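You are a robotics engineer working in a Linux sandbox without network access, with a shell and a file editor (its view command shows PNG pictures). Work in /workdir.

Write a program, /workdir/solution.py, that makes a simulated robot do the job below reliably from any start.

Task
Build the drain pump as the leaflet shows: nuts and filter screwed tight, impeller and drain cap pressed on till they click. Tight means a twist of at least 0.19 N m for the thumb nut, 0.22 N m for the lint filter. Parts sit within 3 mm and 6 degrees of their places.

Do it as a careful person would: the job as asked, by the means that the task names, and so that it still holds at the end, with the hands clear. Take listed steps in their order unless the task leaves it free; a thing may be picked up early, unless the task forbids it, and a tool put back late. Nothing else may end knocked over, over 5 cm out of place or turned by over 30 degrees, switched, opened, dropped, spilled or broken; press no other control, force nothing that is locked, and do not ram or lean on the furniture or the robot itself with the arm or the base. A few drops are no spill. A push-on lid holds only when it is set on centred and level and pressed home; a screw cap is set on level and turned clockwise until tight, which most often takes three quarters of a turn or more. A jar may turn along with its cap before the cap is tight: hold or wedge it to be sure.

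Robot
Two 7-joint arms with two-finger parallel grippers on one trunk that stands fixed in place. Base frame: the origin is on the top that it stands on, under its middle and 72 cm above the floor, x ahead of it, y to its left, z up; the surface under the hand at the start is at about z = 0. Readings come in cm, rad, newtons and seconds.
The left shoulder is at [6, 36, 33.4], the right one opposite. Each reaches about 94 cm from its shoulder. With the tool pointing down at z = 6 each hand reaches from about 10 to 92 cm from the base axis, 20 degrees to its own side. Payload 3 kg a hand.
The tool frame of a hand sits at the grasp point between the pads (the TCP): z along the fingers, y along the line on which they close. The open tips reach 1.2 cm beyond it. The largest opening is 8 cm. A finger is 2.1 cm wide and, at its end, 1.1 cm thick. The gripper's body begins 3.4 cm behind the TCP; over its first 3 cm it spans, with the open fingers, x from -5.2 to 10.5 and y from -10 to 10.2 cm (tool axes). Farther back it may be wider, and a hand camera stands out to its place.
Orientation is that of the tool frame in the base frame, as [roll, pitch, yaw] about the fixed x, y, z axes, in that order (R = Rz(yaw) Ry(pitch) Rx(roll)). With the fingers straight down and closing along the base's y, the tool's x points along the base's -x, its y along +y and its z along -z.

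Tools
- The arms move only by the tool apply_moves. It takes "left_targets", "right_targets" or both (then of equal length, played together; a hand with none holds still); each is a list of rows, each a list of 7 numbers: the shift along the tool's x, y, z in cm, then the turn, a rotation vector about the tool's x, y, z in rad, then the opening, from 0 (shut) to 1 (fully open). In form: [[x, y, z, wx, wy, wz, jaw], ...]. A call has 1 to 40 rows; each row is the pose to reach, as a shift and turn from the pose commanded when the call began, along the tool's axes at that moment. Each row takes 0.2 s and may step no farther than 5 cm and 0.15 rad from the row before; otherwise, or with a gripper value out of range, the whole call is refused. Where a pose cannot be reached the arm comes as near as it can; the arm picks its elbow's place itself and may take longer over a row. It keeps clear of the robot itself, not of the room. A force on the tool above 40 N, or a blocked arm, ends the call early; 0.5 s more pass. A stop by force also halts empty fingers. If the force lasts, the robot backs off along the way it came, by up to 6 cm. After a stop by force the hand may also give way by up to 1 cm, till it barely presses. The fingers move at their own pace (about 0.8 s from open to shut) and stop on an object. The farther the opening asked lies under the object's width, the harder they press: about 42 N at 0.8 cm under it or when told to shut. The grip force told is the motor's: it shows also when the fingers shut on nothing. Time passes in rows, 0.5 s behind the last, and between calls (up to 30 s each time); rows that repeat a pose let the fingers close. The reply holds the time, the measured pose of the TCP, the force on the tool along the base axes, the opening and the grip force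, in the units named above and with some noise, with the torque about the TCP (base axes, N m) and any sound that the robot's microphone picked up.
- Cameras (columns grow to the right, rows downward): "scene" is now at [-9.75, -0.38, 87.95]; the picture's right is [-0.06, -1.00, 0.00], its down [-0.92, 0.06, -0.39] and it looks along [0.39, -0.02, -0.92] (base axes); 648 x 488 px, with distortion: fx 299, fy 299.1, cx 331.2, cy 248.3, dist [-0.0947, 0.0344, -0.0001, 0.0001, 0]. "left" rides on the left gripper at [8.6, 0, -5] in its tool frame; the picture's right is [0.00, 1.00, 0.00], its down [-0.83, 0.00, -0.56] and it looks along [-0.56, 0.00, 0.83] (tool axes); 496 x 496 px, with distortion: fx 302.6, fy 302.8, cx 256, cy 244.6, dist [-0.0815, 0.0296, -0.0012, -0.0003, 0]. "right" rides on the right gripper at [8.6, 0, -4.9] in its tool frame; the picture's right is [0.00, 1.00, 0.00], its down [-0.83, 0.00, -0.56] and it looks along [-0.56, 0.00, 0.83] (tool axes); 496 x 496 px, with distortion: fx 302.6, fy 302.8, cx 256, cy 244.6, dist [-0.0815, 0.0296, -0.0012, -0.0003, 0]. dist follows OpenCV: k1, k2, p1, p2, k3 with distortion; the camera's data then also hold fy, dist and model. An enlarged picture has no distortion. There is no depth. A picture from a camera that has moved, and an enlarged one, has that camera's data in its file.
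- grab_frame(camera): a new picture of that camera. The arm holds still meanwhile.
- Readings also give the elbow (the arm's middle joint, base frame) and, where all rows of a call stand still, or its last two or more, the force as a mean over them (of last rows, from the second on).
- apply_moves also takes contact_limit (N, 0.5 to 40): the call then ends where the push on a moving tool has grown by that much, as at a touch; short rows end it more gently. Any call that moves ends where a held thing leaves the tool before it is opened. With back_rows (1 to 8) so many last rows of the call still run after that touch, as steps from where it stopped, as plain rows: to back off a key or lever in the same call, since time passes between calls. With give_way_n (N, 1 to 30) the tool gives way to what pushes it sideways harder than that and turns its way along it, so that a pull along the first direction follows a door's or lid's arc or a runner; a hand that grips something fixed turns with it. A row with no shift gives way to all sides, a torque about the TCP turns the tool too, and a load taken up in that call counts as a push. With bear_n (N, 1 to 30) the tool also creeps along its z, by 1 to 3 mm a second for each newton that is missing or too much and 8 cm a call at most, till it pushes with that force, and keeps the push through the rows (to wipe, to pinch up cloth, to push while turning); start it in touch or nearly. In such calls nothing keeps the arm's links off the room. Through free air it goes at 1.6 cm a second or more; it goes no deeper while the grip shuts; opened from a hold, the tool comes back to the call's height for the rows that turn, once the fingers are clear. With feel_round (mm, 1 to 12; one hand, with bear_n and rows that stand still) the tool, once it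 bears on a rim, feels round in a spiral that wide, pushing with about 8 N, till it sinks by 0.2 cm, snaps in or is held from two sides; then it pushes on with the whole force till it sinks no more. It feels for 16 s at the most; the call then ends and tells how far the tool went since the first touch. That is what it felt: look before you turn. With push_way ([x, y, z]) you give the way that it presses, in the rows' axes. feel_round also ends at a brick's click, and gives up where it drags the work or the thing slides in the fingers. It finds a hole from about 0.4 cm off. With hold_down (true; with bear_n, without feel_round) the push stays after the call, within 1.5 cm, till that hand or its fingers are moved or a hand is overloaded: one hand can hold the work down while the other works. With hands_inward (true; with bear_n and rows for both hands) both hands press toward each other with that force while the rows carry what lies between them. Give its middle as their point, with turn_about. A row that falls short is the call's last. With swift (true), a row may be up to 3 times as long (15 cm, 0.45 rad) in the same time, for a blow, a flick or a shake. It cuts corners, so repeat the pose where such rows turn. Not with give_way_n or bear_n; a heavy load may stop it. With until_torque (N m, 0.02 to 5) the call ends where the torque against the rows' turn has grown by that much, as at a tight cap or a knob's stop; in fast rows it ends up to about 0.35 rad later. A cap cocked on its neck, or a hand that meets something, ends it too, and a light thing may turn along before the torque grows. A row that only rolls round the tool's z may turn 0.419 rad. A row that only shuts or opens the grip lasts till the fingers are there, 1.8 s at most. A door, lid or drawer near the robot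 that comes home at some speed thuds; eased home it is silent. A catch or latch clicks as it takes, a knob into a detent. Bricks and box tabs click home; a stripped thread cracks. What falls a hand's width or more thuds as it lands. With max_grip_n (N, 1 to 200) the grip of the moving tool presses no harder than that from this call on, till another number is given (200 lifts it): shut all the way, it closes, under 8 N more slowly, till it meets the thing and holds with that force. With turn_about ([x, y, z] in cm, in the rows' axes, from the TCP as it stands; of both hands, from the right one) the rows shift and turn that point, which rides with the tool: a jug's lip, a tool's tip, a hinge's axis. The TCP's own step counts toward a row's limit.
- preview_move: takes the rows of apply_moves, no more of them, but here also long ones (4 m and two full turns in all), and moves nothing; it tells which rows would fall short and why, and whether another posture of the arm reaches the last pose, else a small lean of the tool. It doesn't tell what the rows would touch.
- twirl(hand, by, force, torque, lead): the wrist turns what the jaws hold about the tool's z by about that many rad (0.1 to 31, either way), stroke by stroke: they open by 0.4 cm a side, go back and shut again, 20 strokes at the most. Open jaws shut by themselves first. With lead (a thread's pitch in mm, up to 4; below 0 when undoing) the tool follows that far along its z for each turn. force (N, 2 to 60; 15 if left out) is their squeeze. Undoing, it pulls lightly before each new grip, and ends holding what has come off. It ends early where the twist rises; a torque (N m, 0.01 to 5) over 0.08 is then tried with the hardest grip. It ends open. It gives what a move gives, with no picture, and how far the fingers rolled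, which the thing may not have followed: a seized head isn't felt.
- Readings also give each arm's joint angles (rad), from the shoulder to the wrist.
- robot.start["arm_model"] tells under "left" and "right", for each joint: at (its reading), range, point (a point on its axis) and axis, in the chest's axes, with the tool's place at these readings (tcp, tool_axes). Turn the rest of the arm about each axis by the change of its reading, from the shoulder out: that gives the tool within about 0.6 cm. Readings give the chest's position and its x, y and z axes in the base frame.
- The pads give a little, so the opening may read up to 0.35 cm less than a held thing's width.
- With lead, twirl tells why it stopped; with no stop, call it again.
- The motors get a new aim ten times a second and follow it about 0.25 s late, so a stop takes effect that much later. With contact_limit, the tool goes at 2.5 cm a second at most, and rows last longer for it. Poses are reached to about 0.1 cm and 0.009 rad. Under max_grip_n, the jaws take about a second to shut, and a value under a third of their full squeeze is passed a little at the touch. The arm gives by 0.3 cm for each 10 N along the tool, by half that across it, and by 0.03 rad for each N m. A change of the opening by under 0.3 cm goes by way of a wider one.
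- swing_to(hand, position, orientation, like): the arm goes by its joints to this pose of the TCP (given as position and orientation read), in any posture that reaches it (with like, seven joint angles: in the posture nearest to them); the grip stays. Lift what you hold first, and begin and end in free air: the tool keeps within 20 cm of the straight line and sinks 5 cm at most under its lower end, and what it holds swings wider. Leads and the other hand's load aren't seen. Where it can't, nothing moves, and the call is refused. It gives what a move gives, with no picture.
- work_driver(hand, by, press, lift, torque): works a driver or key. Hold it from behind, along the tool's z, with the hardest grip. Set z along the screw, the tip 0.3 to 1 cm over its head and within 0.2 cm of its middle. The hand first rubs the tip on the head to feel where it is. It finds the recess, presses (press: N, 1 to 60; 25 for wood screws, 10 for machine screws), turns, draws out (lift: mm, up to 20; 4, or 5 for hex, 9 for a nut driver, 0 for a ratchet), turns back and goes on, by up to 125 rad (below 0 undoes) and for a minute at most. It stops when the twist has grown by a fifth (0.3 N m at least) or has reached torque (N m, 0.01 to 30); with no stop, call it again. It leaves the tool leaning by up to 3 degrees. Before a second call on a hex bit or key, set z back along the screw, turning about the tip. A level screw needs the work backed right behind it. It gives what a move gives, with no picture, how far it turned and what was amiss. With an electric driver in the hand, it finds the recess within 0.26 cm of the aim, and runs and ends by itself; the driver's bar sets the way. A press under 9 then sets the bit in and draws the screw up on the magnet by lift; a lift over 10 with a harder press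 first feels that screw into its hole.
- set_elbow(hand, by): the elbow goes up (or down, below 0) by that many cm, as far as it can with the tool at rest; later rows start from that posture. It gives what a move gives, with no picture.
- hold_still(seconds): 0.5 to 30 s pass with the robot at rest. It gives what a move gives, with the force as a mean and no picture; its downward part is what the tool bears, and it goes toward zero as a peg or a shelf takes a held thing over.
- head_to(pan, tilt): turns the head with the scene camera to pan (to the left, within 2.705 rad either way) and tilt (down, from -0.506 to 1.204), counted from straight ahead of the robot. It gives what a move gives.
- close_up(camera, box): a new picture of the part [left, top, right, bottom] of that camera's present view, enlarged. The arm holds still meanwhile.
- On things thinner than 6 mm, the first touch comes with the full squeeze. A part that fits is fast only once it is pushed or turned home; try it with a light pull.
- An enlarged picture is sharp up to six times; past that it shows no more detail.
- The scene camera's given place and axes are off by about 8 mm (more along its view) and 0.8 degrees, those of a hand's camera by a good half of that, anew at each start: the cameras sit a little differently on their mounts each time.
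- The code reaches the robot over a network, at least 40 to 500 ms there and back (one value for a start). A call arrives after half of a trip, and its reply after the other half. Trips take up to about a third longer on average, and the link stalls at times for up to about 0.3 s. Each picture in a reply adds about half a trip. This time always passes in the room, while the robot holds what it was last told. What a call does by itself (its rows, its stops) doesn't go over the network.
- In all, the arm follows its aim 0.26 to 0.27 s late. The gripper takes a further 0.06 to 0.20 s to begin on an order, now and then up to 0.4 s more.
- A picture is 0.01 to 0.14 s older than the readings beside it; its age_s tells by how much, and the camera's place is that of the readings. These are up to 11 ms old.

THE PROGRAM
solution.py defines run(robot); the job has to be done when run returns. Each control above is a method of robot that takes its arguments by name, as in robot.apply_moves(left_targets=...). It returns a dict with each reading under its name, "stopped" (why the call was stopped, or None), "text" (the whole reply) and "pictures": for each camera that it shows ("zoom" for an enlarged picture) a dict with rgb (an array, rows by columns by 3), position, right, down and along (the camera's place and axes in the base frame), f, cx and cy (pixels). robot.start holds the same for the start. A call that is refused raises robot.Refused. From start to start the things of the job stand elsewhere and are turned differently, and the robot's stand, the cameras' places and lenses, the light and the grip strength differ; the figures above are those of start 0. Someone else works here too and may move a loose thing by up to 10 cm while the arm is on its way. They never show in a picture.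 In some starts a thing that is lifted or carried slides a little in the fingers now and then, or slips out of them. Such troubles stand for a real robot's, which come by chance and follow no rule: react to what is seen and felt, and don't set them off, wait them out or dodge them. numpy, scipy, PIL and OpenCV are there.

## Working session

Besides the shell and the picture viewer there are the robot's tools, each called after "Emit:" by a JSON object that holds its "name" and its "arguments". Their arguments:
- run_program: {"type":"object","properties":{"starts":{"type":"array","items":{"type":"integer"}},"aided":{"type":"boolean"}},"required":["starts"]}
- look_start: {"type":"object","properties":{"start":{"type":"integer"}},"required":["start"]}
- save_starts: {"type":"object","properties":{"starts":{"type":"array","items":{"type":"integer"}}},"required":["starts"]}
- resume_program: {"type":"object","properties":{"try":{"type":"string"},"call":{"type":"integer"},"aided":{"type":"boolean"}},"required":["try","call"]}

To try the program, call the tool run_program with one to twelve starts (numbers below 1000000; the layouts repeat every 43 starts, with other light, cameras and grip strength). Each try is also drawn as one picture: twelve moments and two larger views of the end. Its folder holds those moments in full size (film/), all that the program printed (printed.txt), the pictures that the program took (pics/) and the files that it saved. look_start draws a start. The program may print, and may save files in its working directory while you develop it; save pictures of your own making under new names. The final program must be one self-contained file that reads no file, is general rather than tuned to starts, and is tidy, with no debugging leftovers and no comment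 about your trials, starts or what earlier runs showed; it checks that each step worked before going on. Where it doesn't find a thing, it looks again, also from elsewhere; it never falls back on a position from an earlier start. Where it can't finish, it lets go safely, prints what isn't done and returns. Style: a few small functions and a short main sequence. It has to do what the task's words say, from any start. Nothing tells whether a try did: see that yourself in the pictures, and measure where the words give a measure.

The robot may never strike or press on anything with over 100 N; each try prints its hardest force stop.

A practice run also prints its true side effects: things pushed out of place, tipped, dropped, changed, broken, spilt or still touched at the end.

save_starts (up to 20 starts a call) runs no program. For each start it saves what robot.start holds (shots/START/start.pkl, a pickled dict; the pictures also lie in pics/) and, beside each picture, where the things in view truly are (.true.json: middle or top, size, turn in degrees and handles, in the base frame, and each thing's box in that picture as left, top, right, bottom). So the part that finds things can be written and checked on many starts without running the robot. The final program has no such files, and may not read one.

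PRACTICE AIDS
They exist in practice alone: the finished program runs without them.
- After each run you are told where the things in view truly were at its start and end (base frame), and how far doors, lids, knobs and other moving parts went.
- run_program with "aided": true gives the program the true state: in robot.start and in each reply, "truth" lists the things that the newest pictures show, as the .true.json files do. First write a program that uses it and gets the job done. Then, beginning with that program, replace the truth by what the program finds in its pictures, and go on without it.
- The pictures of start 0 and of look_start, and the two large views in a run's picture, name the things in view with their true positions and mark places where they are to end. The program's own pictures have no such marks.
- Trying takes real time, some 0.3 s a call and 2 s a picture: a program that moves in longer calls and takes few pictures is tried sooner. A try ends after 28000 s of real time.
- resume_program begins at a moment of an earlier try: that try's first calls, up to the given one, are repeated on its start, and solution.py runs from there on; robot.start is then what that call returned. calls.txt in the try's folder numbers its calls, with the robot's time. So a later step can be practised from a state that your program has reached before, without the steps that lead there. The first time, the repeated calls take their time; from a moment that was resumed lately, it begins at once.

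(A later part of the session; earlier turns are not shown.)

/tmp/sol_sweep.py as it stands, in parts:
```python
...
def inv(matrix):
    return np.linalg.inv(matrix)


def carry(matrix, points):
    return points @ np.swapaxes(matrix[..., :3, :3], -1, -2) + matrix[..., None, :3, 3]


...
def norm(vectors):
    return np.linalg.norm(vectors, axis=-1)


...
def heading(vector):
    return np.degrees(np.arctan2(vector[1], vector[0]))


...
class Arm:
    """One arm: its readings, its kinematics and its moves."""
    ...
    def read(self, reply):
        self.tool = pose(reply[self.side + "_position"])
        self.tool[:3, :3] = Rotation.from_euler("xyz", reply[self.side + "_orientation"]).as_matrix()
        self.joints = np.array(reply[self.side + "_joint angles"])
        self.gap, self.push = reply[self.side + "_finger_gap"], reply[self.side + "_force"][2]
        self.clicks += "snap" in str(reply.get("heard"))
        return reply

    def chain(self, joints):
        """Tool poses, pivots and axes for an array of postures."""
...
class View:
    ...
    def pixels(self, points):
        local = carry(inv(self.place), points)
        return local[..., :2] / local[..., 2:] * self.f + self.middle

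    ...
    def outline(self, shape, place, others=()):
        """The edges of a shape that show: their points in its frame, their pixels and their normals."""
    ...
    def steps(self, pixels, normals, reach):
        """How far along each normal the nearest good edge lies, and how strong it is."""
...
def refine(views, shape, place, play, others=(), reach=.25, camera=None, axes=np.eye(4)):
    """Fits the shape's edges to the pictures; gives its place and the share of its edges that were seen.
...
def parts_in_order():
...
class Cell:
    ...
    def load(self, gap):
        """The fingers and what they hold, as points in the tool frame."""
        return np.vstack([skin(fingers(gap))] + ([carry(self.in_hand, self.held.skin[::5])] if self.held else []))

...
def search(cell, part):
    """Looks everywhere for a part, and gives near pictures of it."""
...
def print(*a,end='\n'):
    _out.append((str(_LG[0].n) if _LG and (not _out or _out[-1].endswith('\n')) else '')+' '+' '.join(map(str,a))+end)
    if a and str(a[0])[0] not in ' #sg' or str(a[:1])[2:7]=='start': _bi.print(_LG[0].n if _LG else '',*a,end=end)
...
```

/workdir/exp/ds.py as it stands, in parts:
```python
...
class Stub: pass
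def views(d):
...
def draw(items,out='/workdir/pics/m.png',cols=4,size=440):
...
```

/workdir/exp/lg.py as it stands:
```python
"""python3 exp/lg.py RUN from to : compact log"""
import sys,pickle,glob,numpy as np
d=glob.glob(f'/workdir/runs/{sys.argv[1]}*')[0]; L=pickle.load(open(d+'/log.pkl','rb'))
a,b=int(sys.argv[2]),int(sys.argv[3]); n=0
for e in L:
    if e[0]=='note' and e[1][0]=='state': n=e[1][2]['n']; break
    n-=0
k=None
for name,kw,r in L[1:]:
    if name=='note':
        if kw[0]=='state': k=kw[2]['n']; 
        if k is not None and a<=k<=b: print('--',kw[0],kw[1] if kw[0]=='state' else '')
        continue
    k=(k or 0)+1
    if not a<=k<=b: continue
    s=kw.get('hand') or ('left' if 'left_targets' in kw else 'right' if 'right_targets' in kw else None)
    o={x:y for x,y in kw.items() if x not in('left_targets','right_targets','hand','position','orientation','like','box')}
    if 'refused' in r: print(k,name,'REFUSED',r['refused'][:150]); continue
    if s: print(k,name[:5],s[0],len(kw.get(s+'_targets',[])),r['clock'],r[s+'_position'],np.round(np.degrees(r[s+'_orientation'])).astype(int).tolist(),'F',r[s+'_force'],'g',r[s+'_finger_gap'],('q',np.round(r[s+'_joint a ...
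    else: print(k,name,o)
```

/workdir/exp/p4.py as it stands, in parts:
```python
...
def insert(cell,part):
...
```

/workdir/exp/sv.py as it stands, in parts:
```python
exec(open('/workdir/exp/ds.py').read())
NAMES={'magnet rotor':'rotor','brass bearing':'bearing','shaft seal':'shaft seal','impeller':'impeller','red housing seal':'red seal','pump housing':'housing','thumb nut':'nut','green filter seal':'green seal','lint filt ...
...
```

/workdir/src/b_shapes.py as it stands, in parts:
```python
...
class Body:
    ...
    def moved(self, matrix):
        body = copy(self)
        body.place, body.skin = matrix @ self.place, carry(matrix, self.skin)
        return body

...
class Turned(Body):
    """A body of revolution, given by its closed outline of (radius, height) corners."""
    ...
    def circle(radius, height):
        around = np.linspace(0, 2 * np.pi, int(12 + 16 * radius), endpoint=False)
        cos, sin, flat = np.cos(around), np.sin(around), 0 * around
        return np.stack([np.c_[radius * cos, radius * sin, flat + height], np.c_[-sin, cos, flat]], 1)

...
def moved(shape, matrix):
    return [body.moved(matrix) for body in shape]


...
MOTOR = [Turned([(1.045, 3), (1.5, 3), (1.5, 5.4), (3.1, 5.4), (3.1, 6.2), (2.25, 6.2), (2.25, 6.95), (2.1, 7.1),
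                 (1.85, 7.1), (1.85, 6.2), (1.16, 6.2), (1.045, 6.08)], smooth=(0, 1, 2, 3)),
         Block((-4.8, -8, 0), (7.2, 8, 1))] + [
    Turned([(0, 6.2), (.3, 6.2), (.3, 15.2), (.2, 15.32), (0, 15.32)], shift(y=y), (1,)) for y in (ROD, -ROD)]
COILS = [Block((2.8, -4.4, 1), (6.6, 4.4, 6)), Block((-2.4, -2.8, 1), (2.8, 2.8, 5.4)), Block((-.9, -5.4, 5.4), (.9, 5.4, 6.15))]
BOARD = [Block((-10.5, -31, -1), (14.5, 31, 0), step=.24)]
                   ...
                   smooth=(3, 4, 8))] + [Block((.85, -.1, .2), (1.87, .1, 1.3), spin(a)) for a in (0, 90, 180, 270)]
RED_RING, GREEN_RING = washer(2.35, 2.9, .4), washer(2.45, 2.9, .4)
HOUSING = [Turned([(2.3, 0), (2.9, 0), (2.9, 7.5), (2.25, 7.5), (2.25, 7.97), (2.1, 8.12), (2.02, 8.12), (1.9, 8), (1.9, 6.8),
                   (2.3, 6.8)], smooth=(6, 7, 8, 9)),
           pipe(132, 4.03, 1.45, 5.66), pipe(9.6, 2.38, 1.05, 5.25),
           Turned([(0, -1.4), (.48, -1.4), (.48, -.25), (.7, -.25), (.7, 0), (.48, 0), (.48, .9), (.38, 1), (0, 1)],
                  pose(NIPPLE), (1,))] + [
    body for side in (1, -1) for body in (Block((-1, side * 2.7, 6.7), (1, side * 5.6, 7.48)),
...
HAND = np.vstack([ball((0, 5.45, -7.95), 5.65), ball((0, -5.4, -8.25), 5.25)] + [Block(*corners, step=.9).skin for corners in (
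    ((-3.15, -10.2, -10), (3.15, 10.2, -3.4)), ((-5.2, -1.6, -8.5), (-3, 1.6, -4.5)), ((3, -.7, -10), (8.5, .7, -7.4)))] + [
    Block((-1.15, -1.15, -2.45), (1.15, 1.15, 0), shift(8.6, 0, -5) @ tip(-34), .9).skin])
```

```bash
cd /workdir && python3 exp/lg.py 029_start14 41 60 q | cut -c1-260; python3 exp/lg.py 029_start5 44 53 q | cut -c1-260; cat exp/t9.py; python3 - <<'E'
import pickle
L=pickle.load(open('/workdir/runs/029_start14/log.pkl','rb'))
k=0
for n,a,r in L[1:]:
    if n=='note': continue
    k+=1
    if k in(49,50,51): print(k,n,r.get('text',r)[:900] if 'text' in r else r)
E
```

```text
41 swing l 0 98.2 [47.35, 30.62, 31.67] [179, 1, 39] F [-0.2, -0.1, 0.1] g 7.99 ('q', [0.47, -0.4, -0.33, 2.51, -0.13, 1.01, -2.24])  
42 swing l 0 100.8 [38.03, 61.61, 35.06] [-180, 1, 152] F [1.3, 0.1, 0.0] g 7.99 ('q', [-0.5, -0.44, -0.17, 2.47, -0.07, 1.1, -1.1])  
43 swing l 0 103.4 [9.95, 76.0, 37.97] [180, 0, -95] F [-0.9, 1.0, -0.4] g 7.99 ('q', [-1.43, -0.48, -0.04, 2.43, -0.02, 1.19, 0.03])  
44 apply l 2 104.6 [10.09, 76.01, 38.01] [180, 0, -95] F [0.3, 0.2, 0.8] g 7.99 ('q', [-1.43, -0.48, -0.04, 2.43, -0.02, 1.19, 0.03])  
45 swing r 0 108.8 [34.94, -62.12, 38.0] [-180, 0, 138] F [0.1, -1.1, 0.3] g 7.98 ('q', [-0.7, -0.52, -0.03, 2.46, -0.02, 1.2, 0.03])  
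46 swing r 0 111.0 [44.01, -35.97, 38.03] [-180, 0, 180] F [0.5, 0.4, 0.2] g 7.98 ('q', [-0.0, -0.55, 0.0, 2.48, 0.0, 1.21, 0.0])  
47 apply r 2 112.2 [44.01, -35.97, 38.03] [180, 0, 180] F [-0.1, 0.2, -0.4] g 7.98 ('q', [-0.0, -0.55, 0.0, 2.48, 0.0, 1.21, 0.0])  
48 swing r 0 114.3 [51.62, -3.12, 33.97] [-180, 0, -143] F [0.0, -0.3, 0.1] g 7.98 ('q', [0.56, 0.04, 0.06, 2.0, -0.01, 1.11, -0.02])  
49 swing_to REFUSED it found no way there; nothing moved
50 apply r 15 118.7 [29.52, 29.65, 20.28] [-180, 0, -106] F [0.0, 0.4, 0.8] g 7.98 ('q', [1.0, 0.6, 0.28, 1.57, -0.19, 0.99, 0.04])  
51 apply r 2 119.7 [29.43, 29.63, 20.29] [180, 1, -106] F [0.6, 0.1, -0.6] g 7.98 ('q', [1.0, 0.6, 0.28, 1.58, -0.19, 0.99, 0.05])  
52 apply r 1 120.8 [29.44, 29.63, 20.28] [180, 1, -106] F [0.2, -0.9, 0.2] g 7.98 ('q', [1.0, 0.6, 0.28, 1.58, -0.19, 0.99, 0.05])  
53 apply r 4 121.8 [29.44, 29.63, 20.28] [180, 1, -106] F [0.2, 0.2, 0.0] g 7.98 ('q', [1.0, 0.6, 0.28, 1.58, -0.19, 0.99, 0.05])  
54 swing r 0 127.6 [30.65, 2.09, 34.05] [-180, 0, 75] F [-0.4, -0.5, 0.5] g 7.98 ('q', [1.52, -0.33, -0.49, 2.36, -0.17, 1.08, -3.31])  
55 apply r 2 128.9 [30.65, 2.1, 34.04] [-180, 0, 75] F [-0.5, 0.4, 0.5] g 7.98 ('q', [1.52, -0.33, -0.49, 2.36, -0.17, 1.08, -3.31])  
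56 close_up {'camera': 'right'}
57 swing_to REFUSED it found no way there; nothing moved
58 apply r 11 134.6 [28.97, 26.78, 21.63] [180, 0, 75] F [0.1, 0.0, 0.1] g 7.98 ('q', [1.0, 0.49, 0.26, 1.71, -0.15, 0.96, -3.14])  
59 apply r 3 135.7 [29.0, 26.86, 21.52] [180, 0, 75] F [0.8, -0.1, 0.3] g 7.98 ('q', [1.0, 0.49, 0.26, 1.7, -0.15, 0.96, -3.14])  
60 apply r 1 136.8 [29.0, 26.86, 21.53] [180, 0, 75] F [0.1, 0.9, 0.4] g 7.98 ('q', [1.0, 0.49, 0.26, 1.7, -0.15, 0.96, -3.14])  
44 swing l 0 96.2 [9.97, 75.98, 38.02] [-180, 0, -95] F [0.1, -1.6, 0.2] g 8.0 ('q', [-1.43, -0.48, -0.04, 2.43, -0.02, 1.19, 0.03])  
45 apply l 2 97.3 [10.01, 75.98, 38.01] [180, 0, -95] F [0.2, 0.2, 0.1] g 8.0 ('q', [-1.43, -0.48, -0.04, 2.43, -0.02, 1.19, 0.02])  
46 swing r 0 101.0 [35.1, -62.12, 37.99] [-180, 0, 138] F [0.3, 0.7, -0.1] g 7.99 ('q', [-0.7, -0.52, -0.03, 2.46, -0.02, 1.19, 0.02])  
47 swing r 0 103.2 [44.03, -35.96, 37.96] [-180, 0, -180] F [0.1, -0.3, 0.2] g 7.99 ('q', [0.0, -0.55, 0.0, 2.49, -0.0, 1.21, 0.0])  
48 apply r 2 104.3 [43.93, -36.02, 38.06] [180, 0, 180] F [-0.4, 0.0, -0.2] g 7.99 ('q', [0.0, -0.56, 0.0, 2.49, 0.0, 1.21, 0.0])  
49 swing r 0 106.2 [49.32, -2.2, 33.59] [-180, 0, -105] F [-0.7, 0.2, 0.1] g 7.99 ('q', [0.59, 0.0, 0.07, 2.05, -0.0, 1.09, -0.65])  
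50 swing_to REFUSED it found no way there; nothing moved
51 apply r 15 110.6 [24.88, 28.34, 20.54] [-180, 0, -35] F [0.8, 0.1, 0.8] g 7.99 ('q', [0.84, 0.56, 0.52, 1.7, -0.32, 0.97, -1.05])  
52 apply r 3 111.5 [24.89, 28.34, 20.53] [-180, 0, -35] F [0.6, -0.5, 1.4] g 7.99 ('q', [0.84, 0.56, 0.52, 1.7, -0.32, 0.97, -1.05])  
53 apply r 1 112.4 [24.89, 28.34, 20.54] [-180, 0, -35] F [-0.3, -0.3, 0.3] g 7.99 ('q', [0.84, 0.56, 0.52, 1.7, -0.32, 0.97, -1.05])  
import pickle,re,collections,sys
sys.path.insert(0,'exp')
exec(open('/workdir/solution.py').read().split('def prepare')[0])
L=pickle.load(open('runs/025_start1/log.pkl','rb'))
class R: start=pickle.load(open('shots/1/start.pkl','rb'))
cell=Cell(R); arm=cell.arms[1]; cell.board=cell.motor=shift(200,0,1); cell.leaflet=shift(80,0,0); room=cell.room(arm)
print(np.round(arm.pivots,1),np.round(arm.limits,2))
Rr=collections.defaultdict(list)
for i,e in enumerate(L):
    if e[0]=='note' and e[1][0]=='probe':
        _,name,c,az,yaw,z,pitch=e[1]; r=L[i+1][2]
        t=r.get('right hand would fall short','')
        m=re.search(r'\(row (\d+): ([^;]*); short by ([\d.]+) cm',t); D=[34,*range(30,6,-2)]
        d=D[int(m[1])-1]+float(m[3]) if m else 8
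        ds=np.arange(8,40,.5); T=np.array([shift(c[0]+x*np.cos(np.radians(az)),c[1]+x*np.sin(np.radians(az)),z)@hand_down(yaw,pitch) for x in ds])
        ok=np.isfinite(postures(arm,room,T,skin(fingers(4)))[1]); mine=ds[ok.argmax()] if ok.any() else 99
        Rr[name,z,pitch,az].append('%3d:%4.0f/%2.0f%s'%(yaw,d,mine,'!' if mine<d else ' '))
for k in sorted(Rr): print('%-22s'%str(k),''.join(Rr[k]))
49 swing_to {'refused': 'it found no way there; nothing moved'}
50 apply_moves clock: 118.7
left_position: [10.06, 76.03, 38.0]
left_orientation: [3.14, 0.0, -1.661]
left_force: [-0.3, -0.5, -0.3]
left_moment: [0.0, -0.02, 0.0]
left_finger_gap: 7.99
left_grip_force: 0.1
left_joint angles: [-1.426, -0.482, -0.038, 2.429, -0.019, 1.192, 0.028]
left_elbow: [4.53, 28.99, 65.15]
right_position: [29.52, 29.65, 20.28]
right_orientation: [-3.14, 0.007, -1.852]
right_force: [0.0, 0.4, 0.8]
right_moment: [-0.01, 0.01, -0.05]
right_finger_gap: 7.98
right_grip_force: 0.2
right_joint angles: [0.997, 0.6, 0.281, 1.573, -0.19, 0.99, 0.045]
right_elbow: [17.43, -14.29, 54.93]
right hand out of reach, approached as far as the arm can: row 15 (row 15: the arm would meet the other arm; short by 1.6 cm and 0.017 rad)
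right joints allow a turn about the tool's z of: [0.0, -4.014]
chest position: [0.0, 0.01, 33.41]
chest axes: [[1.0, 0.0001, 0.0], [-0.0001, 1.0, 0.0], [0.0, 0.0, 1.0]]
h
51 apply_moves clock: 119.7
left_position: [10.08, 76.01, 38.0]
left_orientation: [3.14, 0.0, -1.661]
left_force: [0.3, 0.0, 0.6]
left_moment: [-0.01, 0.01, -0.03]
left_finger_gap: 7.99
left_grip_force: 0.0
left_joint angles: [-1.426, -0.482, -0.037, 2.431, -0.019, 1.192, 0.028]
left_elbow: [4.53, 28.99, 65.15]
right_position: [29.43, 29.63, 20.29]
right_orientation: [3.141, 0.009, -1.854]
right_force: [0.6, 0.1, -0.6]
right_moment: [-0.01, 0.0, 0.0]
right_finger_gap: 7.98
right_grip_force: 0.0
right_joint angles: [0.997, 0.597, 0.283, 1.576, -0.188, 0.986, 0.047]
right_elbow: [17.14, -14.56, 55.07]
right hand out of reach, approached as far as the arm can: row 1 (row 1: the arm would meet the other arm; short by 1.6 cm and 0.017 rad)
right joints allow a turn about the tool's z of: [0.0, -4.014]
chest position: [0.0, 0.01, 33.41]
chest axes: [[1.0, 0.0, 0.0], [0.0, 1.0, 0.0], [0.0, 0.0, 1.0]]
head pan
```

```bash
cd /workdir && cat > exp/t10.py <<'E'
import sys,glob,pickle,re; sys.path.insert(0,'/workdir/exp')
from ds import *
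import ds
for d in sorted(glob.glob('/workdir/runs/02[4-9]*')):
    try: L=pickle.load(open(d+'/log.pkl','rb'))
    except Exception: continue
    rb=Stub(); rb.start=L[0][2]; arms={s:Arm(rb,s) for s in('left','right')}; best=99; seen=set()
    for n,a,r in L[1:]:
        if n=='note' or 'clock' not in r: continue
        [x.read(r) for x in arms.values()]
        def sk(x):
            c=np.vstack([x.pivots[0]*(1,1,0),x.chain(x.joints[None])[1][0],x.tool[:3,3]]); return np.linspace(c[:-1],c[1:],12,axis=1)
        A,B=sk(arms['left']),sk(arms['right'])
        D=norm(A[:,None,:,None]-B[None,:,None,:]).min((2,3))
        msg=[v for k,v in r.items() if 'out of reach' in k]
        if msg:
            key=(round(D.min()),)
            if key in seen: continue
            seen.add(key)
            print(d[-12:],re.findall(r'the arm [^;]*',msg[0])[:1],round(D.min(),1),np.unravel_index(D.argmin(),D.shape),arms['right'].tool[:3,3],arms['left'].tool[:3,3]); print(np.round(D[:4,3:]))
        else: best=min(best,D.min())
    print(d[-12:],'least ok',round(best,1))
print(np.round(arms['left'].chain(arms['left'].joints[None])[1][0],1))
E
OMP_NUM_THREADS=1 python3 exp/t10.py | cut -c1-200; python3 - <<'E'
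import pickle,re
L=pickle.load(open('/workdir/runs/025_start1/log.pkl','rb'))
import collections
C=collections.Counter()
for i,e in enumerate(L):
    if e[0]=='note' and e[1][0]=='probe':
        _,name,c,az,yaw,z,pitch=e[1]; r=L[i+1][2]
        t=r.get('right hand would fall short','')
        m=re.search(r'\(row (\d+): ([^;]*); short by ([\d.]+) cm',t); D=[34,*range(30,6,-2)]
        if m and 'other' in m[2]: print(name,az,yaw,z,pitch,D[int(m[1])-1]+float(m[3]),end=' | ')
E
```

```text
s/024_start1 ['the arm would meet the other arm'] 17.6 (np.int64(0), np.int64(7)) [18.75 23.89 16.23] [10.   76.01 38.  ]
[[59. 25. 25. 19. 18.]
 [59. 25. 25. 20. 20.]
 [39. 22. 22. 20. 20.]
 [39. 27. 29. 29. 39.]]
s/024_start1 ["the arm would meet the robot's body"] 19.6 (np.int64(0), np.int64(7)) [23.83 27.84  7.16] [ 9.99 76.02 38.  ]
[[55. 25. 25. 20. 20.]
 [55. 26. 26. 25. 26.]
 [42. 26. 26. 25. 26.]
 [42. 36. 40. 40. 49.]]
s/024_start1 least ok 19.6
s/025_start1 least ok 34.6
s/026_start1 least ok 26.4
s/027_start1 least ok 23.6
028_start100 least ok 42.9
028_start104 least ok 43.0
/028_start43 least ok 43.0
/028_start45 least ok 33.6
/028_start47 least ok 43.0
/028_start52 least ok 43.0
/028_start53 least ok 27.7
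/028_start56 least ok 43.0
/028_start60 least ok 43.2
/028_start89 least ok 41.6
/028_start94 least ok 43.1
/028_start98 least ok 41.3
s/029_start1 least ok 30.4
/029_start11 least ok 32.0
/029_start14 ['the arm would meet the other arm'] 24.4 (np.int64(0), np.int64(6)) [29.52 29.65 20.28] [10.06 76.03 38.  ]
[[56. 27. 27. 24. 24.]
 [56. 27. 27. 24. 25.]
 [39. 24. 24. 24. 25.]
 [39. 28. 31. 31. 41.]]
/029_start14 ['the arm would meet the other arm'] 24.6 (np.int64(2), np.int64(6)) [28.97 26.78 21.63] [10.08 76.02 38.  ]
[[59. 29. 29. 25. 25.]
 [59. 29. 29. 25. 25.]
 [40. 25. 25. 25. 25.]
 [40. 28. 30. 30. 39.]]
/029_start14 least ok 24.2
/029_start16 ['the arm would meet the other arm'] 22.6 (np.int64(2), np.int64(6)) [23.16 18.5  27.08] [10.04 76.1  38.02]
[[68. 33. 33. 25. 24.]
 [68. 33. 33. 25. 24.]
 [47. 23. 23. 23. 23.]
 [47. 25. 25. 25. 31.]]
/029_start16 least ok 22.1
s/029_start2 least ok 25.1
s/029_start5 ['the arm would meet the other arm'] 20.4 (np.int64(0), np.int64(6)) [24.88 28.34 20.54] [ 9.99 75.98 38.01]
[[58. 26. 26. 20. 20.]
 [58. 26. 26. 21. 21.]
 [41. 22. 22. 21. 21.]
 [41. 27. 29. 29. 38.]]
s/029_start5 ['the arm would meet the other arm'] 23.2 (np.int64(2), np.int64(4)) [25.69 20.68 24.77] [ 9.99 75.99 38.01]
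[[63. 31. 31. 25. 25.]
 [63. 31. 31. 25. 25.]
 [42. 23. 23. 23. 24.]
 [42. 25. 26. 26. 34.]]
s/029_start5 least ok 20.4
s/029_start6 least ok 27.1
s/029_start7 least ok 28.3
[[ 6.  36.  33.4]
 [ 6.  36.  33.4]
 [ 4.  21.7 61.5]
 [ 4.7 29.  65.3]
 [ 9.  67.4 58.7]
 [ 9.  67.4 58.7]
 [10.  76.1 47.9]]
other -50 0 20 0 21.2 | other -50 30 20 0 22.0 | other -50 60 20 0 20.4 | other -50 150 20 0 19.0 | other -50 180 20 0 21.2 | other -50 210 20 0 22.0 | other -50 240 20 0 20.1 | other -50 240 2 40 22.7 | other -50 270 20 0 18.1 | other 5 270 2 40 52.4 | other -50 300 20 0 18.6 | other 5 300 2 40 52.5 | other -50 330 20 0 19.5 | other -25 330 2 0 16.8 | 
```

```bash
cd /workdir && cat > exp/t10.py <<'E'
import sys,glob,pickle,re; sys.path.insert(0,'/workdir/exp')
from ds import *
import ds
for d in sorted(glob.glob('/workdir/runs/02[4-79]*')):
    try: L=pickle.load(open(d+'/log.pkl','rb'))
    except Exception: continue
    rb=Stub(); rb.start=L[0][2]; arms={s:Arm(rb,s) for s in('left','right')}; seen=set()
    for n,a,r in L[1:]:
        if n=='note' or 'clock' not in r: continue
        [x.read(r) for x in arms.values()]
        s=a.get('hand') or ('left' if 'left_targets' in a else 'right'); me=arms[s]; ot=arms['left' if s=='right' else 'right']
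        def sk(x):
            c=np.vstack([x.pivots[0]*(1,1,0),x.chain(x.joints[None])[1][0],x.tool[:3,3]]); return c
        o=sk(ot); O=np.vstack([np.linspace(o[0],o[1],20),np.linspace(o[1],o[4],20)])
        H=carry(me.tool,HAND*[1,-me.outward,1]); m=sk(me)
        pts={'hand':H,'j6':m[6:7],'j7':m[7:8],'z-21':carry(me.tool,np.array([[0,0,-21]])),'z-10':carry(me.tool,np.array([[0,0,-10]])),'cam':carry(me.tool,np.array([[8.6,0,-5]])),'y+':carry(me.tool,np.array([[0,10,-7]])),'y-':carry(me.tool,np.array([[0,-10,-7]])),'fore':np.linspace(m[4],m[6],20)}
        D={k:norm(p[:,None]-O) for k,p in pts.items()}
        msg=[v for k,v in r.items() if 'out of reach' in k]
        key=tuple(np.round(me.tool[:3,3]/2))
        if key in seen or not(msg or D['hand'].min()<15 or D['fore'].min()<27): continue
        seen.add(key)
        print(d[-8:],s[0],re.findall(r'the arm [^;]*',msg[0])[0][-9:] if msg else '       ok',me.tool[:3,3].round(),round(heading(me.tool[:3,0])),' '.join('%s %.1f@%d'%(k,v.min(),O[v.min(0).argmin(),2]) for k,v in D.items()))
E
OMP_NUM_THREADS=1 python3 exp/t10.py | cut -c1-220
```

```text
4_start1 r other arm [19. 24. 16.] 0 hand 10.4@19 j6 23.4@40 j7 18.9@26 z-21 20.0@38 z-10 18.9@26 cam 25.2@19 y+ 26.2@22 y- 14.1@22 fore 23.4@40
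4_start1 r        ok [24. 28. 18.] -30 hand 15.2@22 j6 24.7@41 j7 21.3@28 z-21 22.7@40 z-10 21.3@28 cam 28.9@21 y+ 22.1@24 y- 24.0@24 fore 24.7@41
4_start1 r        ok [24. 28.  5.] -30 hand 15.4@10 j6 25.7@24 j7 21.6@15 z-21 23.3@26 z-10 21.5@15 cam 29.2@8 y+ 22.3@12 y- 24.2@12 fore 25.7@24
4_start1 r        ok [24. 28.  3.] -30 hand 15.3@7 j6 25.5@22 j7 21.3@12 z-21 22.9@22 z-10 21.3@12 cam 29.0@7 y+ 22.3@8 y- 24.0@8 fore 25.5@22
4_start1 r        ok [24. 28.  9.] -30 hand 15.2@14 j6 25.6@29 j7 21.4@19 z-21 22.9@29 z-10 21.3@19 cam 29.0@12 y+ 22.2@15 y- 24.0@15 fore 25.6@29
4_start1 r        ok [24. 28. 17.] -60 hand 11.3@24 j6 24.3@40 j7 19.6@26 z-21 19.4@38 z-10 19.6@26 cam 27.0@21 y+ 15.9@24 y- 26.8@24 fore 24.3@40
4_start1 r        ok [24. 28.  4.] -72 hand 10.5@12 j6 26.7@24 j7 19.7@14 z-21 19.7@24 z-10 19.7@14 cam 26.3@8 y+ 14.0@10 y- 27.9@10 fore 26.7@24
7_start1 r        ok [28. 25. 19.] 51 hand 12.9@28 j6 24.9@43 j7 23.6@28 z-21 23.0@40 z-10 23.6@28 cam 27.3@22 y+ 33.4@26 y- 14.3@24 fore 24.9@43
_start14 r other arm [30. 30. 20.] -106 hand 13.3@28 j6 25.4@43 j7 24.4@29 z-21 24.3@41 z-10 24.4@29 cam 25.7@24 y+ 14.4@28 y- 34.4@28 fore 25.4@43
_start14 r other arm [29. 27. 22.] 75 hand 14.2@29 j6 26.2@45 j7 24.7@31 z-21 24.4@43 z-10 24.7@31 cam 25.2@26 y+ 34.7@28 y- 14.9@28 fore 26.2@45
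_start14 r other arm [29. 27. 21.] 75 hand 14.0@29 j6 26.0@45 j7 24.6@31 z-21 24.3@43 z-10 24.6@31 cam 25.2@26 y+ 34.6@28 y- 14.7@28 fore 26.0@45
_start14 r other arm [29. 27. 22.] 75 hand 14.2@29 j6 26.1@45 j7 24.8@31 z-21 24.5@43 z-10 24.8@31 cam 25.3@26 y+ 34.8@28 y- 14.9@28 fore 26.1@45
_start16 r other arm [23. 18. 27.] -165 hand 13.9@38 j6 27.3@51 j7 23.8@40 z-21 22.6@50 z-10 23.9@40 cam 21.5@35 y+ 16.5@35 y- 33.1@38 fore 27.3@51
_start16 r        ok [23. 19. 20.] -165 hand 13.9@22 j6 28.7@45 j7 24.2@29 z-21 23.2@43 z-10 24.2@29 cam 21.3@24 y+ 16.2@26 y- 33.2@26 fore 28.7@45
_start16 r        ok [23. 19. 21.] -105 hand 14.0@24 j6 27.6@46 j7 24.2@31 z-21 23.1@45 z-10 24.2@31 cam 29.5@26 y+ 16.4@28 y- 33.2@28 fore 27.6@46
_start16 r        ok [23. 19. 15.] 180 hand 15.0@22 j6 28.6@40 j7 24.2@24 z-21 23.7@38 z-10 24.1@24 cam 19.1@19 y+ 18.4@22 y- 32.1@22 fore 28.6@40
_start16 r        ok [23. 19. 11.] -180 hand 14.9@19 j6 29.1@36 j7 24.0@21 z-21 24.1@35 z-10 24.1@21 cam 19.0@15 y+ 18.4@17 y- 32.0@17 fore 29.1@36
_start16 r        ok [23. 19.  9.] -180 hand 15.0@17 j6 29.4@29 j7 24.1@19 z-21 24.1@29 z-10 24.1@19 cam 19.1@14 y+ 18.4@15 y- 32.0@15 fore 29.4@29
_start16 r        ok [23. 19.  8.] -180 hand 14.9@15 j6 29.4@28 j7 24.2@17 z-21 24.1@29 z-10 24.1@17 cam 19.1@14 y+ 18.3@15 y- 32.0@15 fore 29.4@28
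_start16 r        ok [23. 19. 27.] -180 hand 14.6@36 j6 26.5@51 j7 23.3@40 z-21 22.1@50 z-10 23.4@40 cam 18.9@35 y+ 18.2@35 y- 31.4@38 fore 26.5@51
9_start2 r        ok [20. 14. 20.] -150 hand 14.9@28 j6 30.5@45 j7 26.0@29 z-21 24.5@45 z-10 25.9@29 cam 26.8@24 y+ 16.0@26 y- 35.9@26 fore 30.5@45
9_start5 r other arm [25. 28. 21.] -35 hand 14.2@28 j6 23.4@43 j7 20.4@29 z-21 20.1@41 z-10 20.4@29 cam 28.8@26 y+ 20.6@28 y- 24.6@28 fore 23.4@43
9_start5 r other arm [26. 21. 25.] 26 hand 14.4@35 j6 26.2@48 j7 24.7@36 z-21 23.8@46 z-10 24.7@36 cam 29.7@29 y+ 34.2@36 y- 16.5@31 fore 26.2@48
9_start5 r other arm [26. 21. 27.] 27 hand 14.2@38 j6 25.9@51 j7 24.5@40 z-21 23.6@50 z-10 24.5@40 cam 29.7@31 y+ 33.9@38 y- 16.5@35 fore 25.9@51
9_start5 r other arm [25. 20. 25.] 26 hand 14.2@36 j6 26.3@50 j7 24.6@38 z-21 23.6@48 z-10 24.6@38 cam 29.6@29 y+ 34.1@36 y- 16.4@31 fore 26.3@50
```

```bash
cd /workdir && sed -i 's/washer(2.35, 2.9, .4)/washer(2.34, 2.9, .4)/' src/b_shapes.py && cat > exp/mkset.py <<'E'
"""collects (part name, kind, view, place, others) from runs into a pickle-free in-memory set"""
import sys; sys.path.insert(0,'/workdir/exp')
exec(open('/workdir/exp/ds.py').read())
def collect(d):
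    cams,V=views(d); out=[]; P=parts_in_order(); idx={p.name:i for i,p in enumerate(P)}
    groups=[]
    for v in V:
        if v.state is None or v.name=='scene': continue
        if not groups or groups[-1][0].state is not v.state: groups.append([])
        groups[-1].append(v)
    for g,nx in zip(groups,groups[1:]+[None]):
        n=g[0].name; S=g[0].state
        for p,(a,b,c) in zip(P,S['parts']): p.mounted=b
        pump=moved(MOTOR+COILS+[b for p in P if p.mounted and p.name!=n.replace(' in','') for b in moved(p.shape,p.seat)],S['motor'])
        if n in idx and nx and nx[0].name==n+' held':
            out+=[(n,'table',v,nx[0].state['parts'][idx[n]][0],moved(BOARD,S['board'])) for v in g[-2:]]
        elif n.endswith(' held'):
            out+=[(n[:-5],'held',v,v.tool@S['in_hand'],pump) for v in g[:4:2]]
        elif n.endswith(' in'):
            p=P[idx[n[:-3]]]; out.append((p.name,'seat',g[1],S['motor']@p.seat if p.period!=90 else None,pump))
            out.append(('motor','seat',g[0],S['motor'],[b for b in pump[len(MOTOR):]]+moved(p.shape,S['motor']@p.seat)))
    return [o for o in out if o[3] is not None]
E
cat > exp/v3.py <<'E'
exec(open('/workdir/exp/mkset.py').read())
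import collections
D=[o for r in (1,2,6,7,11,16) for o in collect(f'/workdir/runs/029_start{r}')]
SH={p.name:p.shape for p in parts_in_order()}; SH['motor']=MOTOR
for name in ['motor','rotor','bearing','shaft seal','impeller','housing','red seal','green seal']:
    shape=SH[name]; st=collections.defaultdict(list); sc=collections.defaultdict(list)
    for n,kind,v,place,others in D:
        if n!=name: continue
        place,s=refine([v],shape,place,[.2,.2,.1,.03,.03,.05*(name in('housing','impeller','motor'))],others); sc[kind].append(s)
        for bi,b in enumerate(shape):
            rest=moved([x for x in shape if x is not b],place)
            pts,px,nn=v.outline([b],place,list(others)+rest)
            if len(pts)<2: continue
            per=v.f/norm(v.place[:3,3]-place[:3,3]); span=max(1.5,.05*per); off,strong=v.steps(px,nn,span); good=np.clip((strong-1)/4,0,1)/(1+(2*off/span)**4)
            loc=carry(inv(b.place),pts)
            for q,g in zip(loc,good):
                if isinstance(b,Turned):
                    d=norm(b.outline-(np.hypot(*q[:2]),q[2])); k=(bi,tuple(b.outline[d.argmin()].tolist())) if d.min()<.005 else (bi,'flank')
                else: k=(bi,'block')
                st[k].append(g)
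    print(name,{k:np.round(x,2).tolist() for k,x in sc.items()})
    print('    ',' | '.join('%s %s n%d %.2f'%(*k,len(x),np.mean(x)) for k,x in sorted(st.items(),key=lambda e:str(e[0]))))
E
OMP_NUM_THREADS=1 python3 exp/v3.py
```

```text
motor {'seat': [0.71, 0.74, 0.62, 0.57, 0.61, 0.68, 0.53, 0.71, 0.63, 0.55, 0.53, 0.69, 0.66]}
     0 flank n85 0.68 | 0 (1.045, 6.08) n78 0.71 | 0 (1.16, 6.2) n157 0.31 | 0 (1.85, 6.2) n113 0.48 | 0 (1.85, 7.1) n273 0.69 | 0 (2.1, 7.1) n297 0.47 | 0 (2.25, 6.2) n117 0.56 | 0 (2.25, 6.95) n318 0.60 | 0 (3.1, 5.4) n171 0.53 | 0 (3.1, 6.2) n488 0.59 | 1 block n860 0.77 | 2 flank n553 0.76 | 2 (0.2, 15.32) n165 0.57 | 2 (0.3, 15.2) n152 0.49 | 2 (0.3, 6.2) n94 0.54 | 3 flank n516 0.70 | 3 (0.2, 15.32) n195 0.66 | 3 (0.3, 15.2) n176 0.58 | 3 (0.3, 6.2) n71 0.41
rotor {'table': [0.49, 0.65, 0.49, 0.64], 'held': [0.68, 0.67, 0.68, 0.67], 'seat': [0.42, 0.51]}
     0 flank n405 0.53 | 0 (0.29, 7.01) n160 0.73 | 0 (0.37, 3.22) n80 0.49 | 0 (0.37, 6.93) n147 0.49 | 0 (0.96, 0.17) n112 0.82 | 0 (0.96, 3.22) n192 0.58
bearing {'table': [0.86, 0.91], 'held': [0.89, 0.89], 'seat': [0.86]}
     0 flank n26 0.86 | 0 (0.44, 0.13) n5 0.65 | 0 (0.44, 1.6) n89 0.98 | 0 (0.89, 0.0) n28 0.94 | 0 (0.99, 0.1) n35 0.89 | 0 (1.4, 0.6) n68 0.91 | 0 (1.4, 1.6) n146 0.96
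shaft seal {'table': [0.77, 0.84], 'held': [0.76, 0.77], 'seat': [0.74]}
     0 flank n22 0.93 | 0 (0.445, 0.08) n8 1.00 | 0 (0.445, 0.83) n77 0.84 | 0 (0.53, 0.91) n95 0.75 | 0 (1.02, 0.0) n32 0.88 | 0 (1.02, 0.91) n137 0.79 | 0 (1.1, 0.08) n75 0.87 | 0 (1.1, 0.83) n109 0.79
impeller {'table': [0.8, 0.81], 'held': [0.73, 0.77]}
     0 flank n42 0.90 | 0 (0.6, 1.9) n84 0.88 | 0 (0.85, 0.25) n1 1.00 | 0 (0.85, 1.6) n28 0.91 | 0 (1.9, 0.0) n77 0.93 | 0 (1.9, 0.2) n104 0.93 | 1 block n108 0.58 | 2 block n108 0.67 | 3 block n39 0.76 | 4 block n42 0.78
housing {'table': [0.61, 0.67, 0.55, 0.59, 0.54, 0.59], 'held': [0.62, 0.63, 0.52, 0.51, 0.52, 0.53], 'seat': [0.65, 0.56, 0.57]}
     0 flank n480 0.69 | 0 (1.9, 6.8) n293 0.05 | 0 (1.9, 8.0) n215 0.02 | 0 (2.02, 8.12) n60 0.01 | 0 (2.1, 8.12) n675 0.63 | 0 (2.25, 7.5) n324 0.42 | 0 (2.25, 7.97) n600 0.25 | 0 (2.3, 0.0) n35 0.33 | 0 (2.9, 0.0) n158 0.68 | 0 (2.9, 7.5) n753 0.62 | 1 flank n287 0.66 | 1 (1.23, 5.66) n465 0.66 | 1 (1.45, 5.16) n155 0.63 | 1 (1.45, 5.66) n525 0.51 | 1 (1.55, 5.16) n278 0.76 | 2 flank n221 0.75 | 2 (1.05, 4.75) n21 0.16 | 2 (1.05, 5.25) n204 0.88 | 2 (1.1500000000000001, 4.75) n244 0.79 | 3 flank n24 0.69 | 3 (0.38, 1.0) n67 0.39 | 3 (0.48, -1.4) n16 0.34 | 3 (0.48, 0.0) n25 0.75 | 3 (0.48, 0.9) n69 0.60 | 3 (0.7, -0.25) n32 0.44 | 3 (0.7, 0.0) n49 0.69 | 4 block n724 0.67 | 5 (0.38, 7.49) n253 0.72 | 5 (0.39, 7.5) n254 0.64 | 6 block n446 0.78 | 7 (0.38, 7.49) n252 0.66 | 7 (0.39, 7.5) n254 0.52
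red seal {'table': [0.82, 0.85, 0.67, 0.81, 0.67, 0.8, 0.63, 0.77, 0.72, 0.74], 'held': [0.92, 0.89, 0.92, 0.9, 0.93, 0.89, 0.92, 0.91, 0.89, 0.87], 'seat': [0.87, 0.2, 0.86, 0.3, 0.39]}
     0 (2.34, 0.08) n289 0.57 | 0 (2.34, 0.32) n283 0.55 | 0 (2.42, 0.0) n281 0.96 | 0 (2.42, 0.4) n139 0.87 | 0 (2.82, 0.0) n112 0.98 | 0 (2.82, 0.4) n337 0.98 | 0 (2.9, 0.08) n404 0.85 | 0 (2.9, 0.32) n436 0.85
green seal {'table': [0.85, 0.91, 0.7, 0.86, 0.8, 0.89], 'held': [0.92, 0.89, 0.9, 0.85, 0.92, 0.9]}
     0 (2.45, 0.08) n216 0.83 | 0 (2.45, 0.32) n228 0.84 | 0 (2.5300000000000002, 0.0) n149 0.97 | 0 (2.5300000000000002, 0.4) n18 0.74 | 0 (2.82, 0.4) n178 0.98 | 0 (2.9, 0.08) n271 0.92 | 0 (2.9, 0.32) n195 0.94
```

```bash
cd /workdir && cat > exp/v4.py <<'E'
exec(open('/workdir/exp/mkset.py').read())
D=[o for r in (1,6) for o in collect(f'/workdir/runs/029_start{r}') if o[0]=='housing']
items=[]
for n,kind,v,place,others in [D[1],D[2],D[4],D[-1]]:
    place,s=refine([v],HOUSING,place,[.2,.2,.1,.03,.03,.05],others)
    items.append((v,[(HOUSING,place,others)],kind))
draw(items,cols=2,size=800)
E
OMP_NUM_THREADS=1 python3 exp/v4.py
```

```text
(no output)
```

View /workdir/pics/m.png

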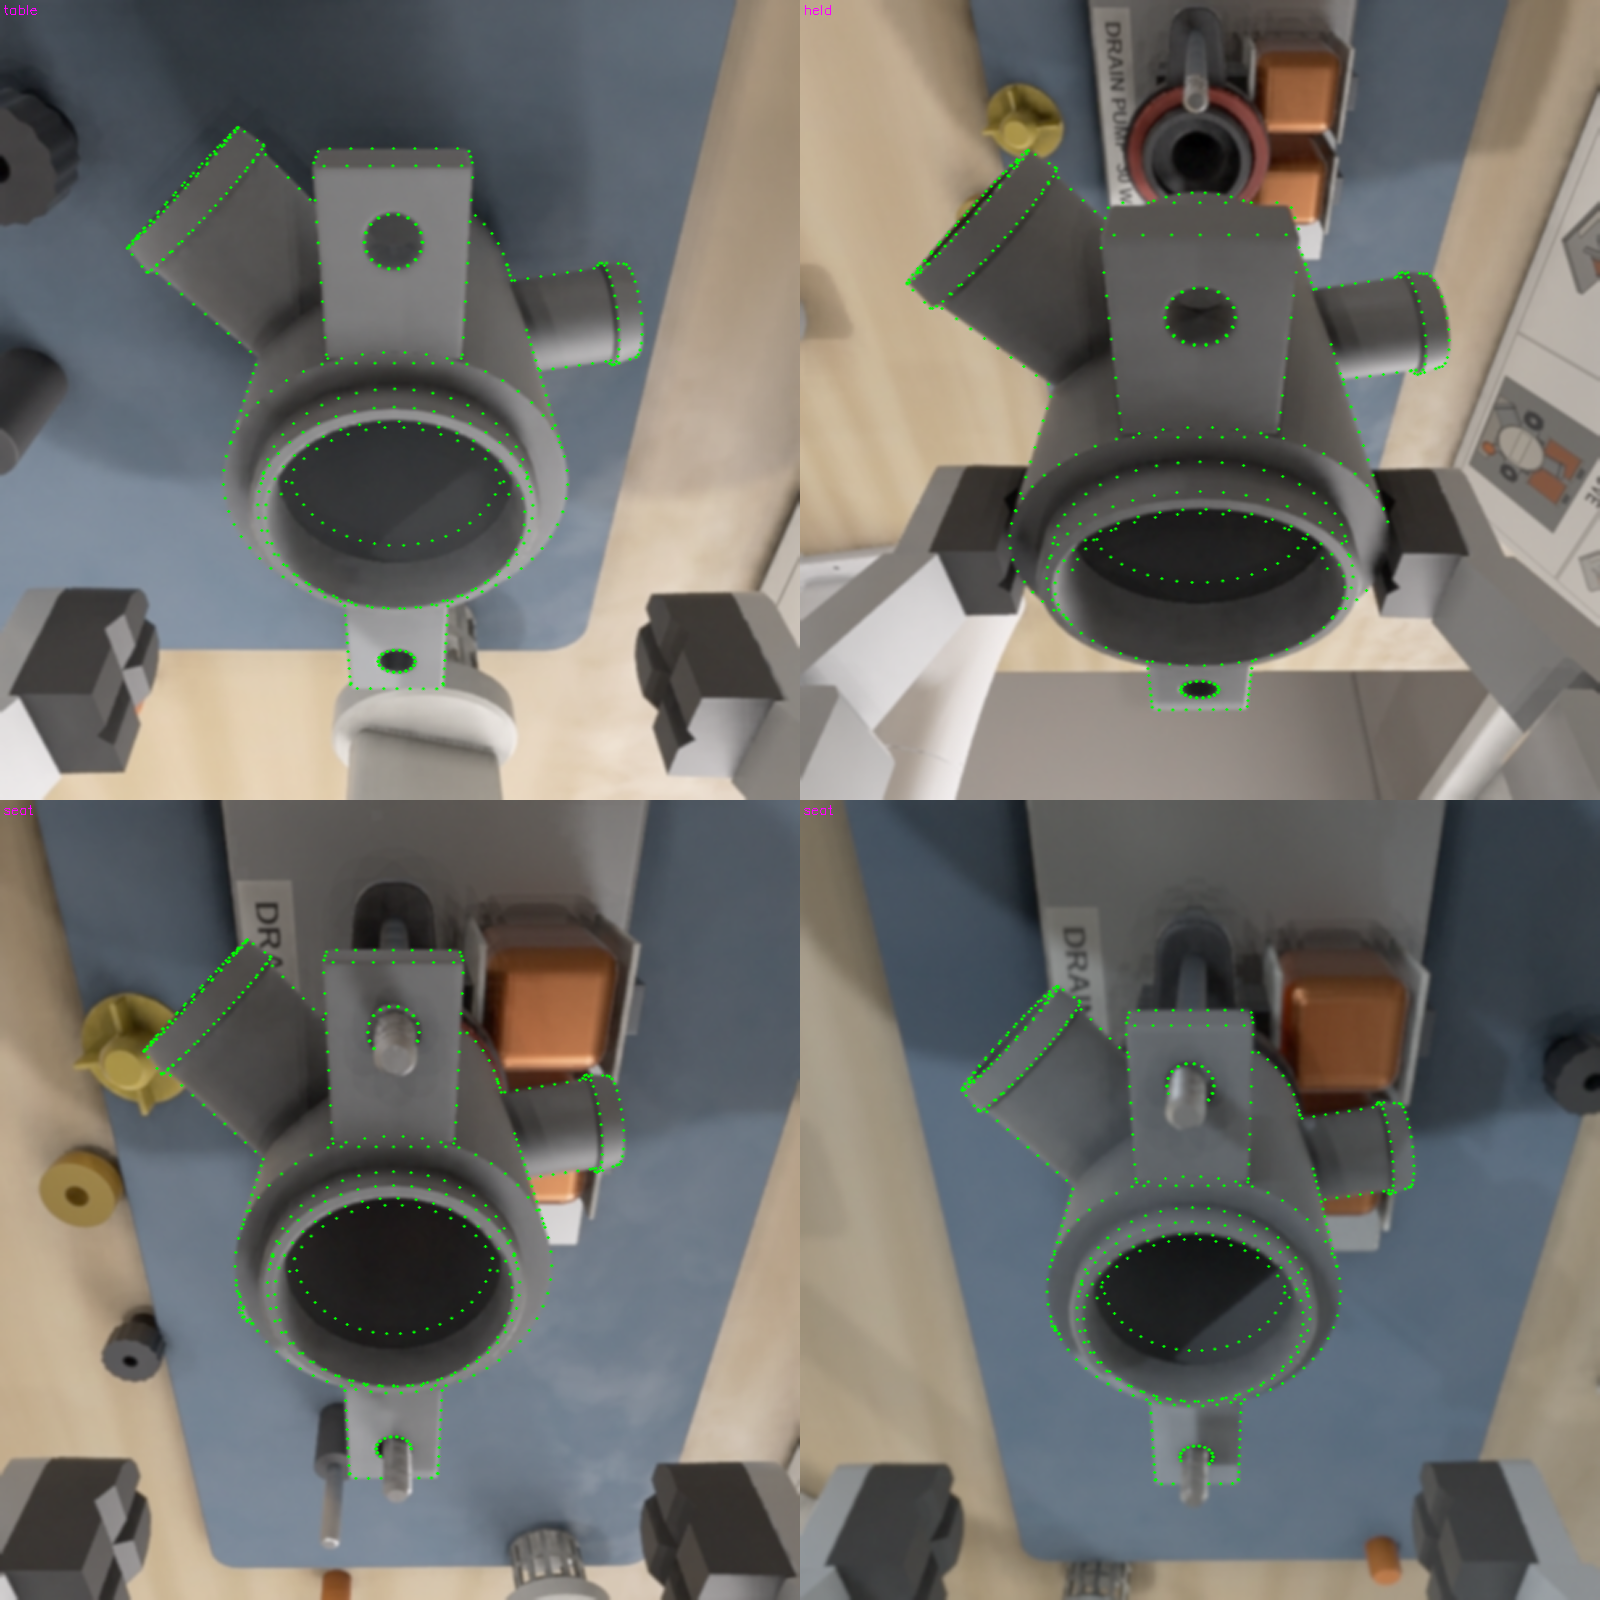

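```bash
cd /workdir && cat > exp/v5.py <<'E'
exec(open('/workdir/exp/mkset.py').read())
D=[o for r in (1,2,6,11,16) for o in collect(f'/workdir/runs/029_start{r}')]
def tune(name,make,par,steps,turn=0,fixed=False,its=1):
    E=[(v,refine([v],make(*par),p,[.2,.2,.1,.03,.03,turn],o)[0],o) for n,k,v,p,o in D if n==name][:10]
    def cost(par):
        sh=make(*par); return np.mean([refine([v],sh[:1] if fixed else sh,p,[1e-4]*6 if fixed else [.2,.2,.1,.03,.03,turn],list(o)+(moved(sh[1:],p) if fixed else []),reach=.2)[1] for v,p,o in E])
    for it in range(its):
      for i,st in enumerate(steps):
        if not st: continue
        opts=[par[:i]+[par[i]+k*st]+par[i+1:] for k in(-2,-1,0,1,2)]
        c=[cost(o) for o in opts]; par=opts[int(np.argmax(c))]; print(name,np.round(par,3),np.round(c,3),flush=True)
tune('housing',lambda b,z,r,h,t:[Turned([(2.3,0),(2.9,0),(2.9,7.5),(r,7.5),(r,h),(t,8.12),(b,8.12),(b,z),(2.3,z)],smooth=(0,4,7,8))]+HOUSING[1:],[1.96,7.1,2.25,7.97,2.1],[.03,.1,.02,.04,.03],.05,True,2)
tune('red seal',washer,[2.34,2.9,.4,.08],[.01,.01,.01,.01])
tune('rotor',lambda R,H,c,r,T,e:[Turned([(0,0),(R-c,0),(R,c),(R,H),(r,H),(r,T-e),(r-e,T),(0,T)])],[.96,3.22,.17,.37,7.01,.08],[.015,.03,.03,.015,.02,.02],its=2)
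E
OMP_NUM_THREADS=1 python3 exp/v5.py
```

```text
housing [2.02 7.1  2.25 7.97 2.1 ] [0.44 0.45 0.44 0.45 0.48]
housing [2.02 7.1  2.25 7.97 2.1 ] [0.45 0.45 0.48 0.47 0.45]
housing [2.02 7.1  2.25 7.97 2.1 ] [0.47 0.47 0.48 0.48 0.47]
housing [2.02 7.1  2.25 7.89 2.1 ] [0.49 0.49 0.48 0.47 0.46]
housing [2.02 7.1  2.25 7.89 2.1 ] [0.41 0.45 0.49 0.44 0.39]
housing [2.08 7.1  2.25 7.89 2.1 ] [0.45 0.45 0.49 0.55 0.57]
housing [2.08 7.1  2.25 7.89 2.1 ] [0.53 0.55 0.57 0.52 0.52]
housing [2.08 7.1  2.25 7.89 2.1 ] [0.56 0.57 0.57 0.57 0.56]
housing [2.08 7.1  2.25 7.81 2.1 ] [0.58 0.58 0.57 0.57 0.57]
housing [2.08 7.1  2.25 7.81 2.1 ] [0.49 0.53 0.58 0.53 0.47]
red seal [2.32 2.9  0.4  0.08] [0.8  0.79 0.75 0.7  0.67]
red seal [2.32 2.89 0.4  0.08] [0.77 0.8  0.8  0.78 0.76]
red seal [2.32 2.89 0.4  0.08] [0.76 0.79 0.8  0.78 0.75]
red seal [2.32 2.89 0.4  0.08] [0.72 0.77 0.8  0.77 0.71]
rotor [0.96 3.22 0.17 0.37 7.01 0.08] [0.49 0.52 0.54 0.53 0.47]
rotor [0.96 3.19 0.17 0.37 7.01 0.08] [0.53 0.56 0.54 0.54 0.54]
rotor [0.96 3.19 0.14 0.37 7.01 0.08] [0.56 0.56 0.56 0.55 0.54]
rotor [0.96 3.19 0.14 0.4  7.01 0.08] [0.49 0.53 0.56 0.6  0.63]
rotor [0.96 3.19 0.14 0.4  6.97 0.08] [0.66 0.65 0.63 0.62 0.62]
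rotor [0.96 3.19 0.14 0.4  6.97 0.1 ] [0.65 0.66 0.66 0.7  0.68]
rotor [0.96 3.19 0.14 0.4  6.97 0.1 ] [0.6  0.65 0.7  0.69 0.62]
rotor [0.96 3.19 0.14 0.4  6.97 0.1 ] [0.64 0.67 0.7  0.69 0.66]
rotor [0.96 3.19 0.14 0.4  6.97 0.1 ] [0.68 0.69 0.7  0.7  0.69]
rotor [0.96 3.19 0.14 0.4  6.97 0.1 ] [0.53 0.61 0.7  0.65 0.55]
rotor [0.96 3.19 0.14 0.4  6.95 0.1 ] [0.69 0.7  0.7  0.69 0.67]
rotor [0.96 3.19 0.14 0.4  6.95 0.1 ] [0.67 0.67 0.7  0.68 0.65]
```

```bash
cd /workdir && cat > exp/v4.py <<'E'
exec(open('/workdir/exp/mkset.py').read())
D=[o for r in (1,6) for o in collect(f'/workdir/runs/029_start{r}') if o[0]=='housing']
ims=[]
for n,kind,v,place,others in [D[1],D[2],D[4],D[-1]]:
    place,s=refine([v],HOUSING,place,[.2,.2,.1,.03,.03,.05],others)
    # rectify onto the plane of the collar's top
    g=np.mgrid[-3.2:3.2:800j,-3.2:3.2:800j].reshape(2,-1).T; pts=carry(place,np.c_[g,np.full(len(g),8.12)])
    px=v.pixels(pts).reshape(800,800,2).astype(np.float32); im=cv2.remap(v.raw,px,None,cv2.INTER_CUBIC)
    im=np.clip((im.astype(float)-20)*2,0,255).astype(np.uint8).copy()
    for r in(1.9,2.0,2.1,2.25):
        for a in range(0,360,15): cv2.circle(im,(int(400+r*125*np.cos(np.radians(a))),int(400+r*125*np.sin(np.radians(a)))),1,(0,255,0),-1)
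    ims.append(im)
cv2.imwrite('pics/m.png',np.vstack([np.hstack(ims[:2]),np.hstack(ims[2:])])[...,::-1])
E
OMP_NUM_THREADS=1 python3 exp/v4.py
```

```text
(no output)
```

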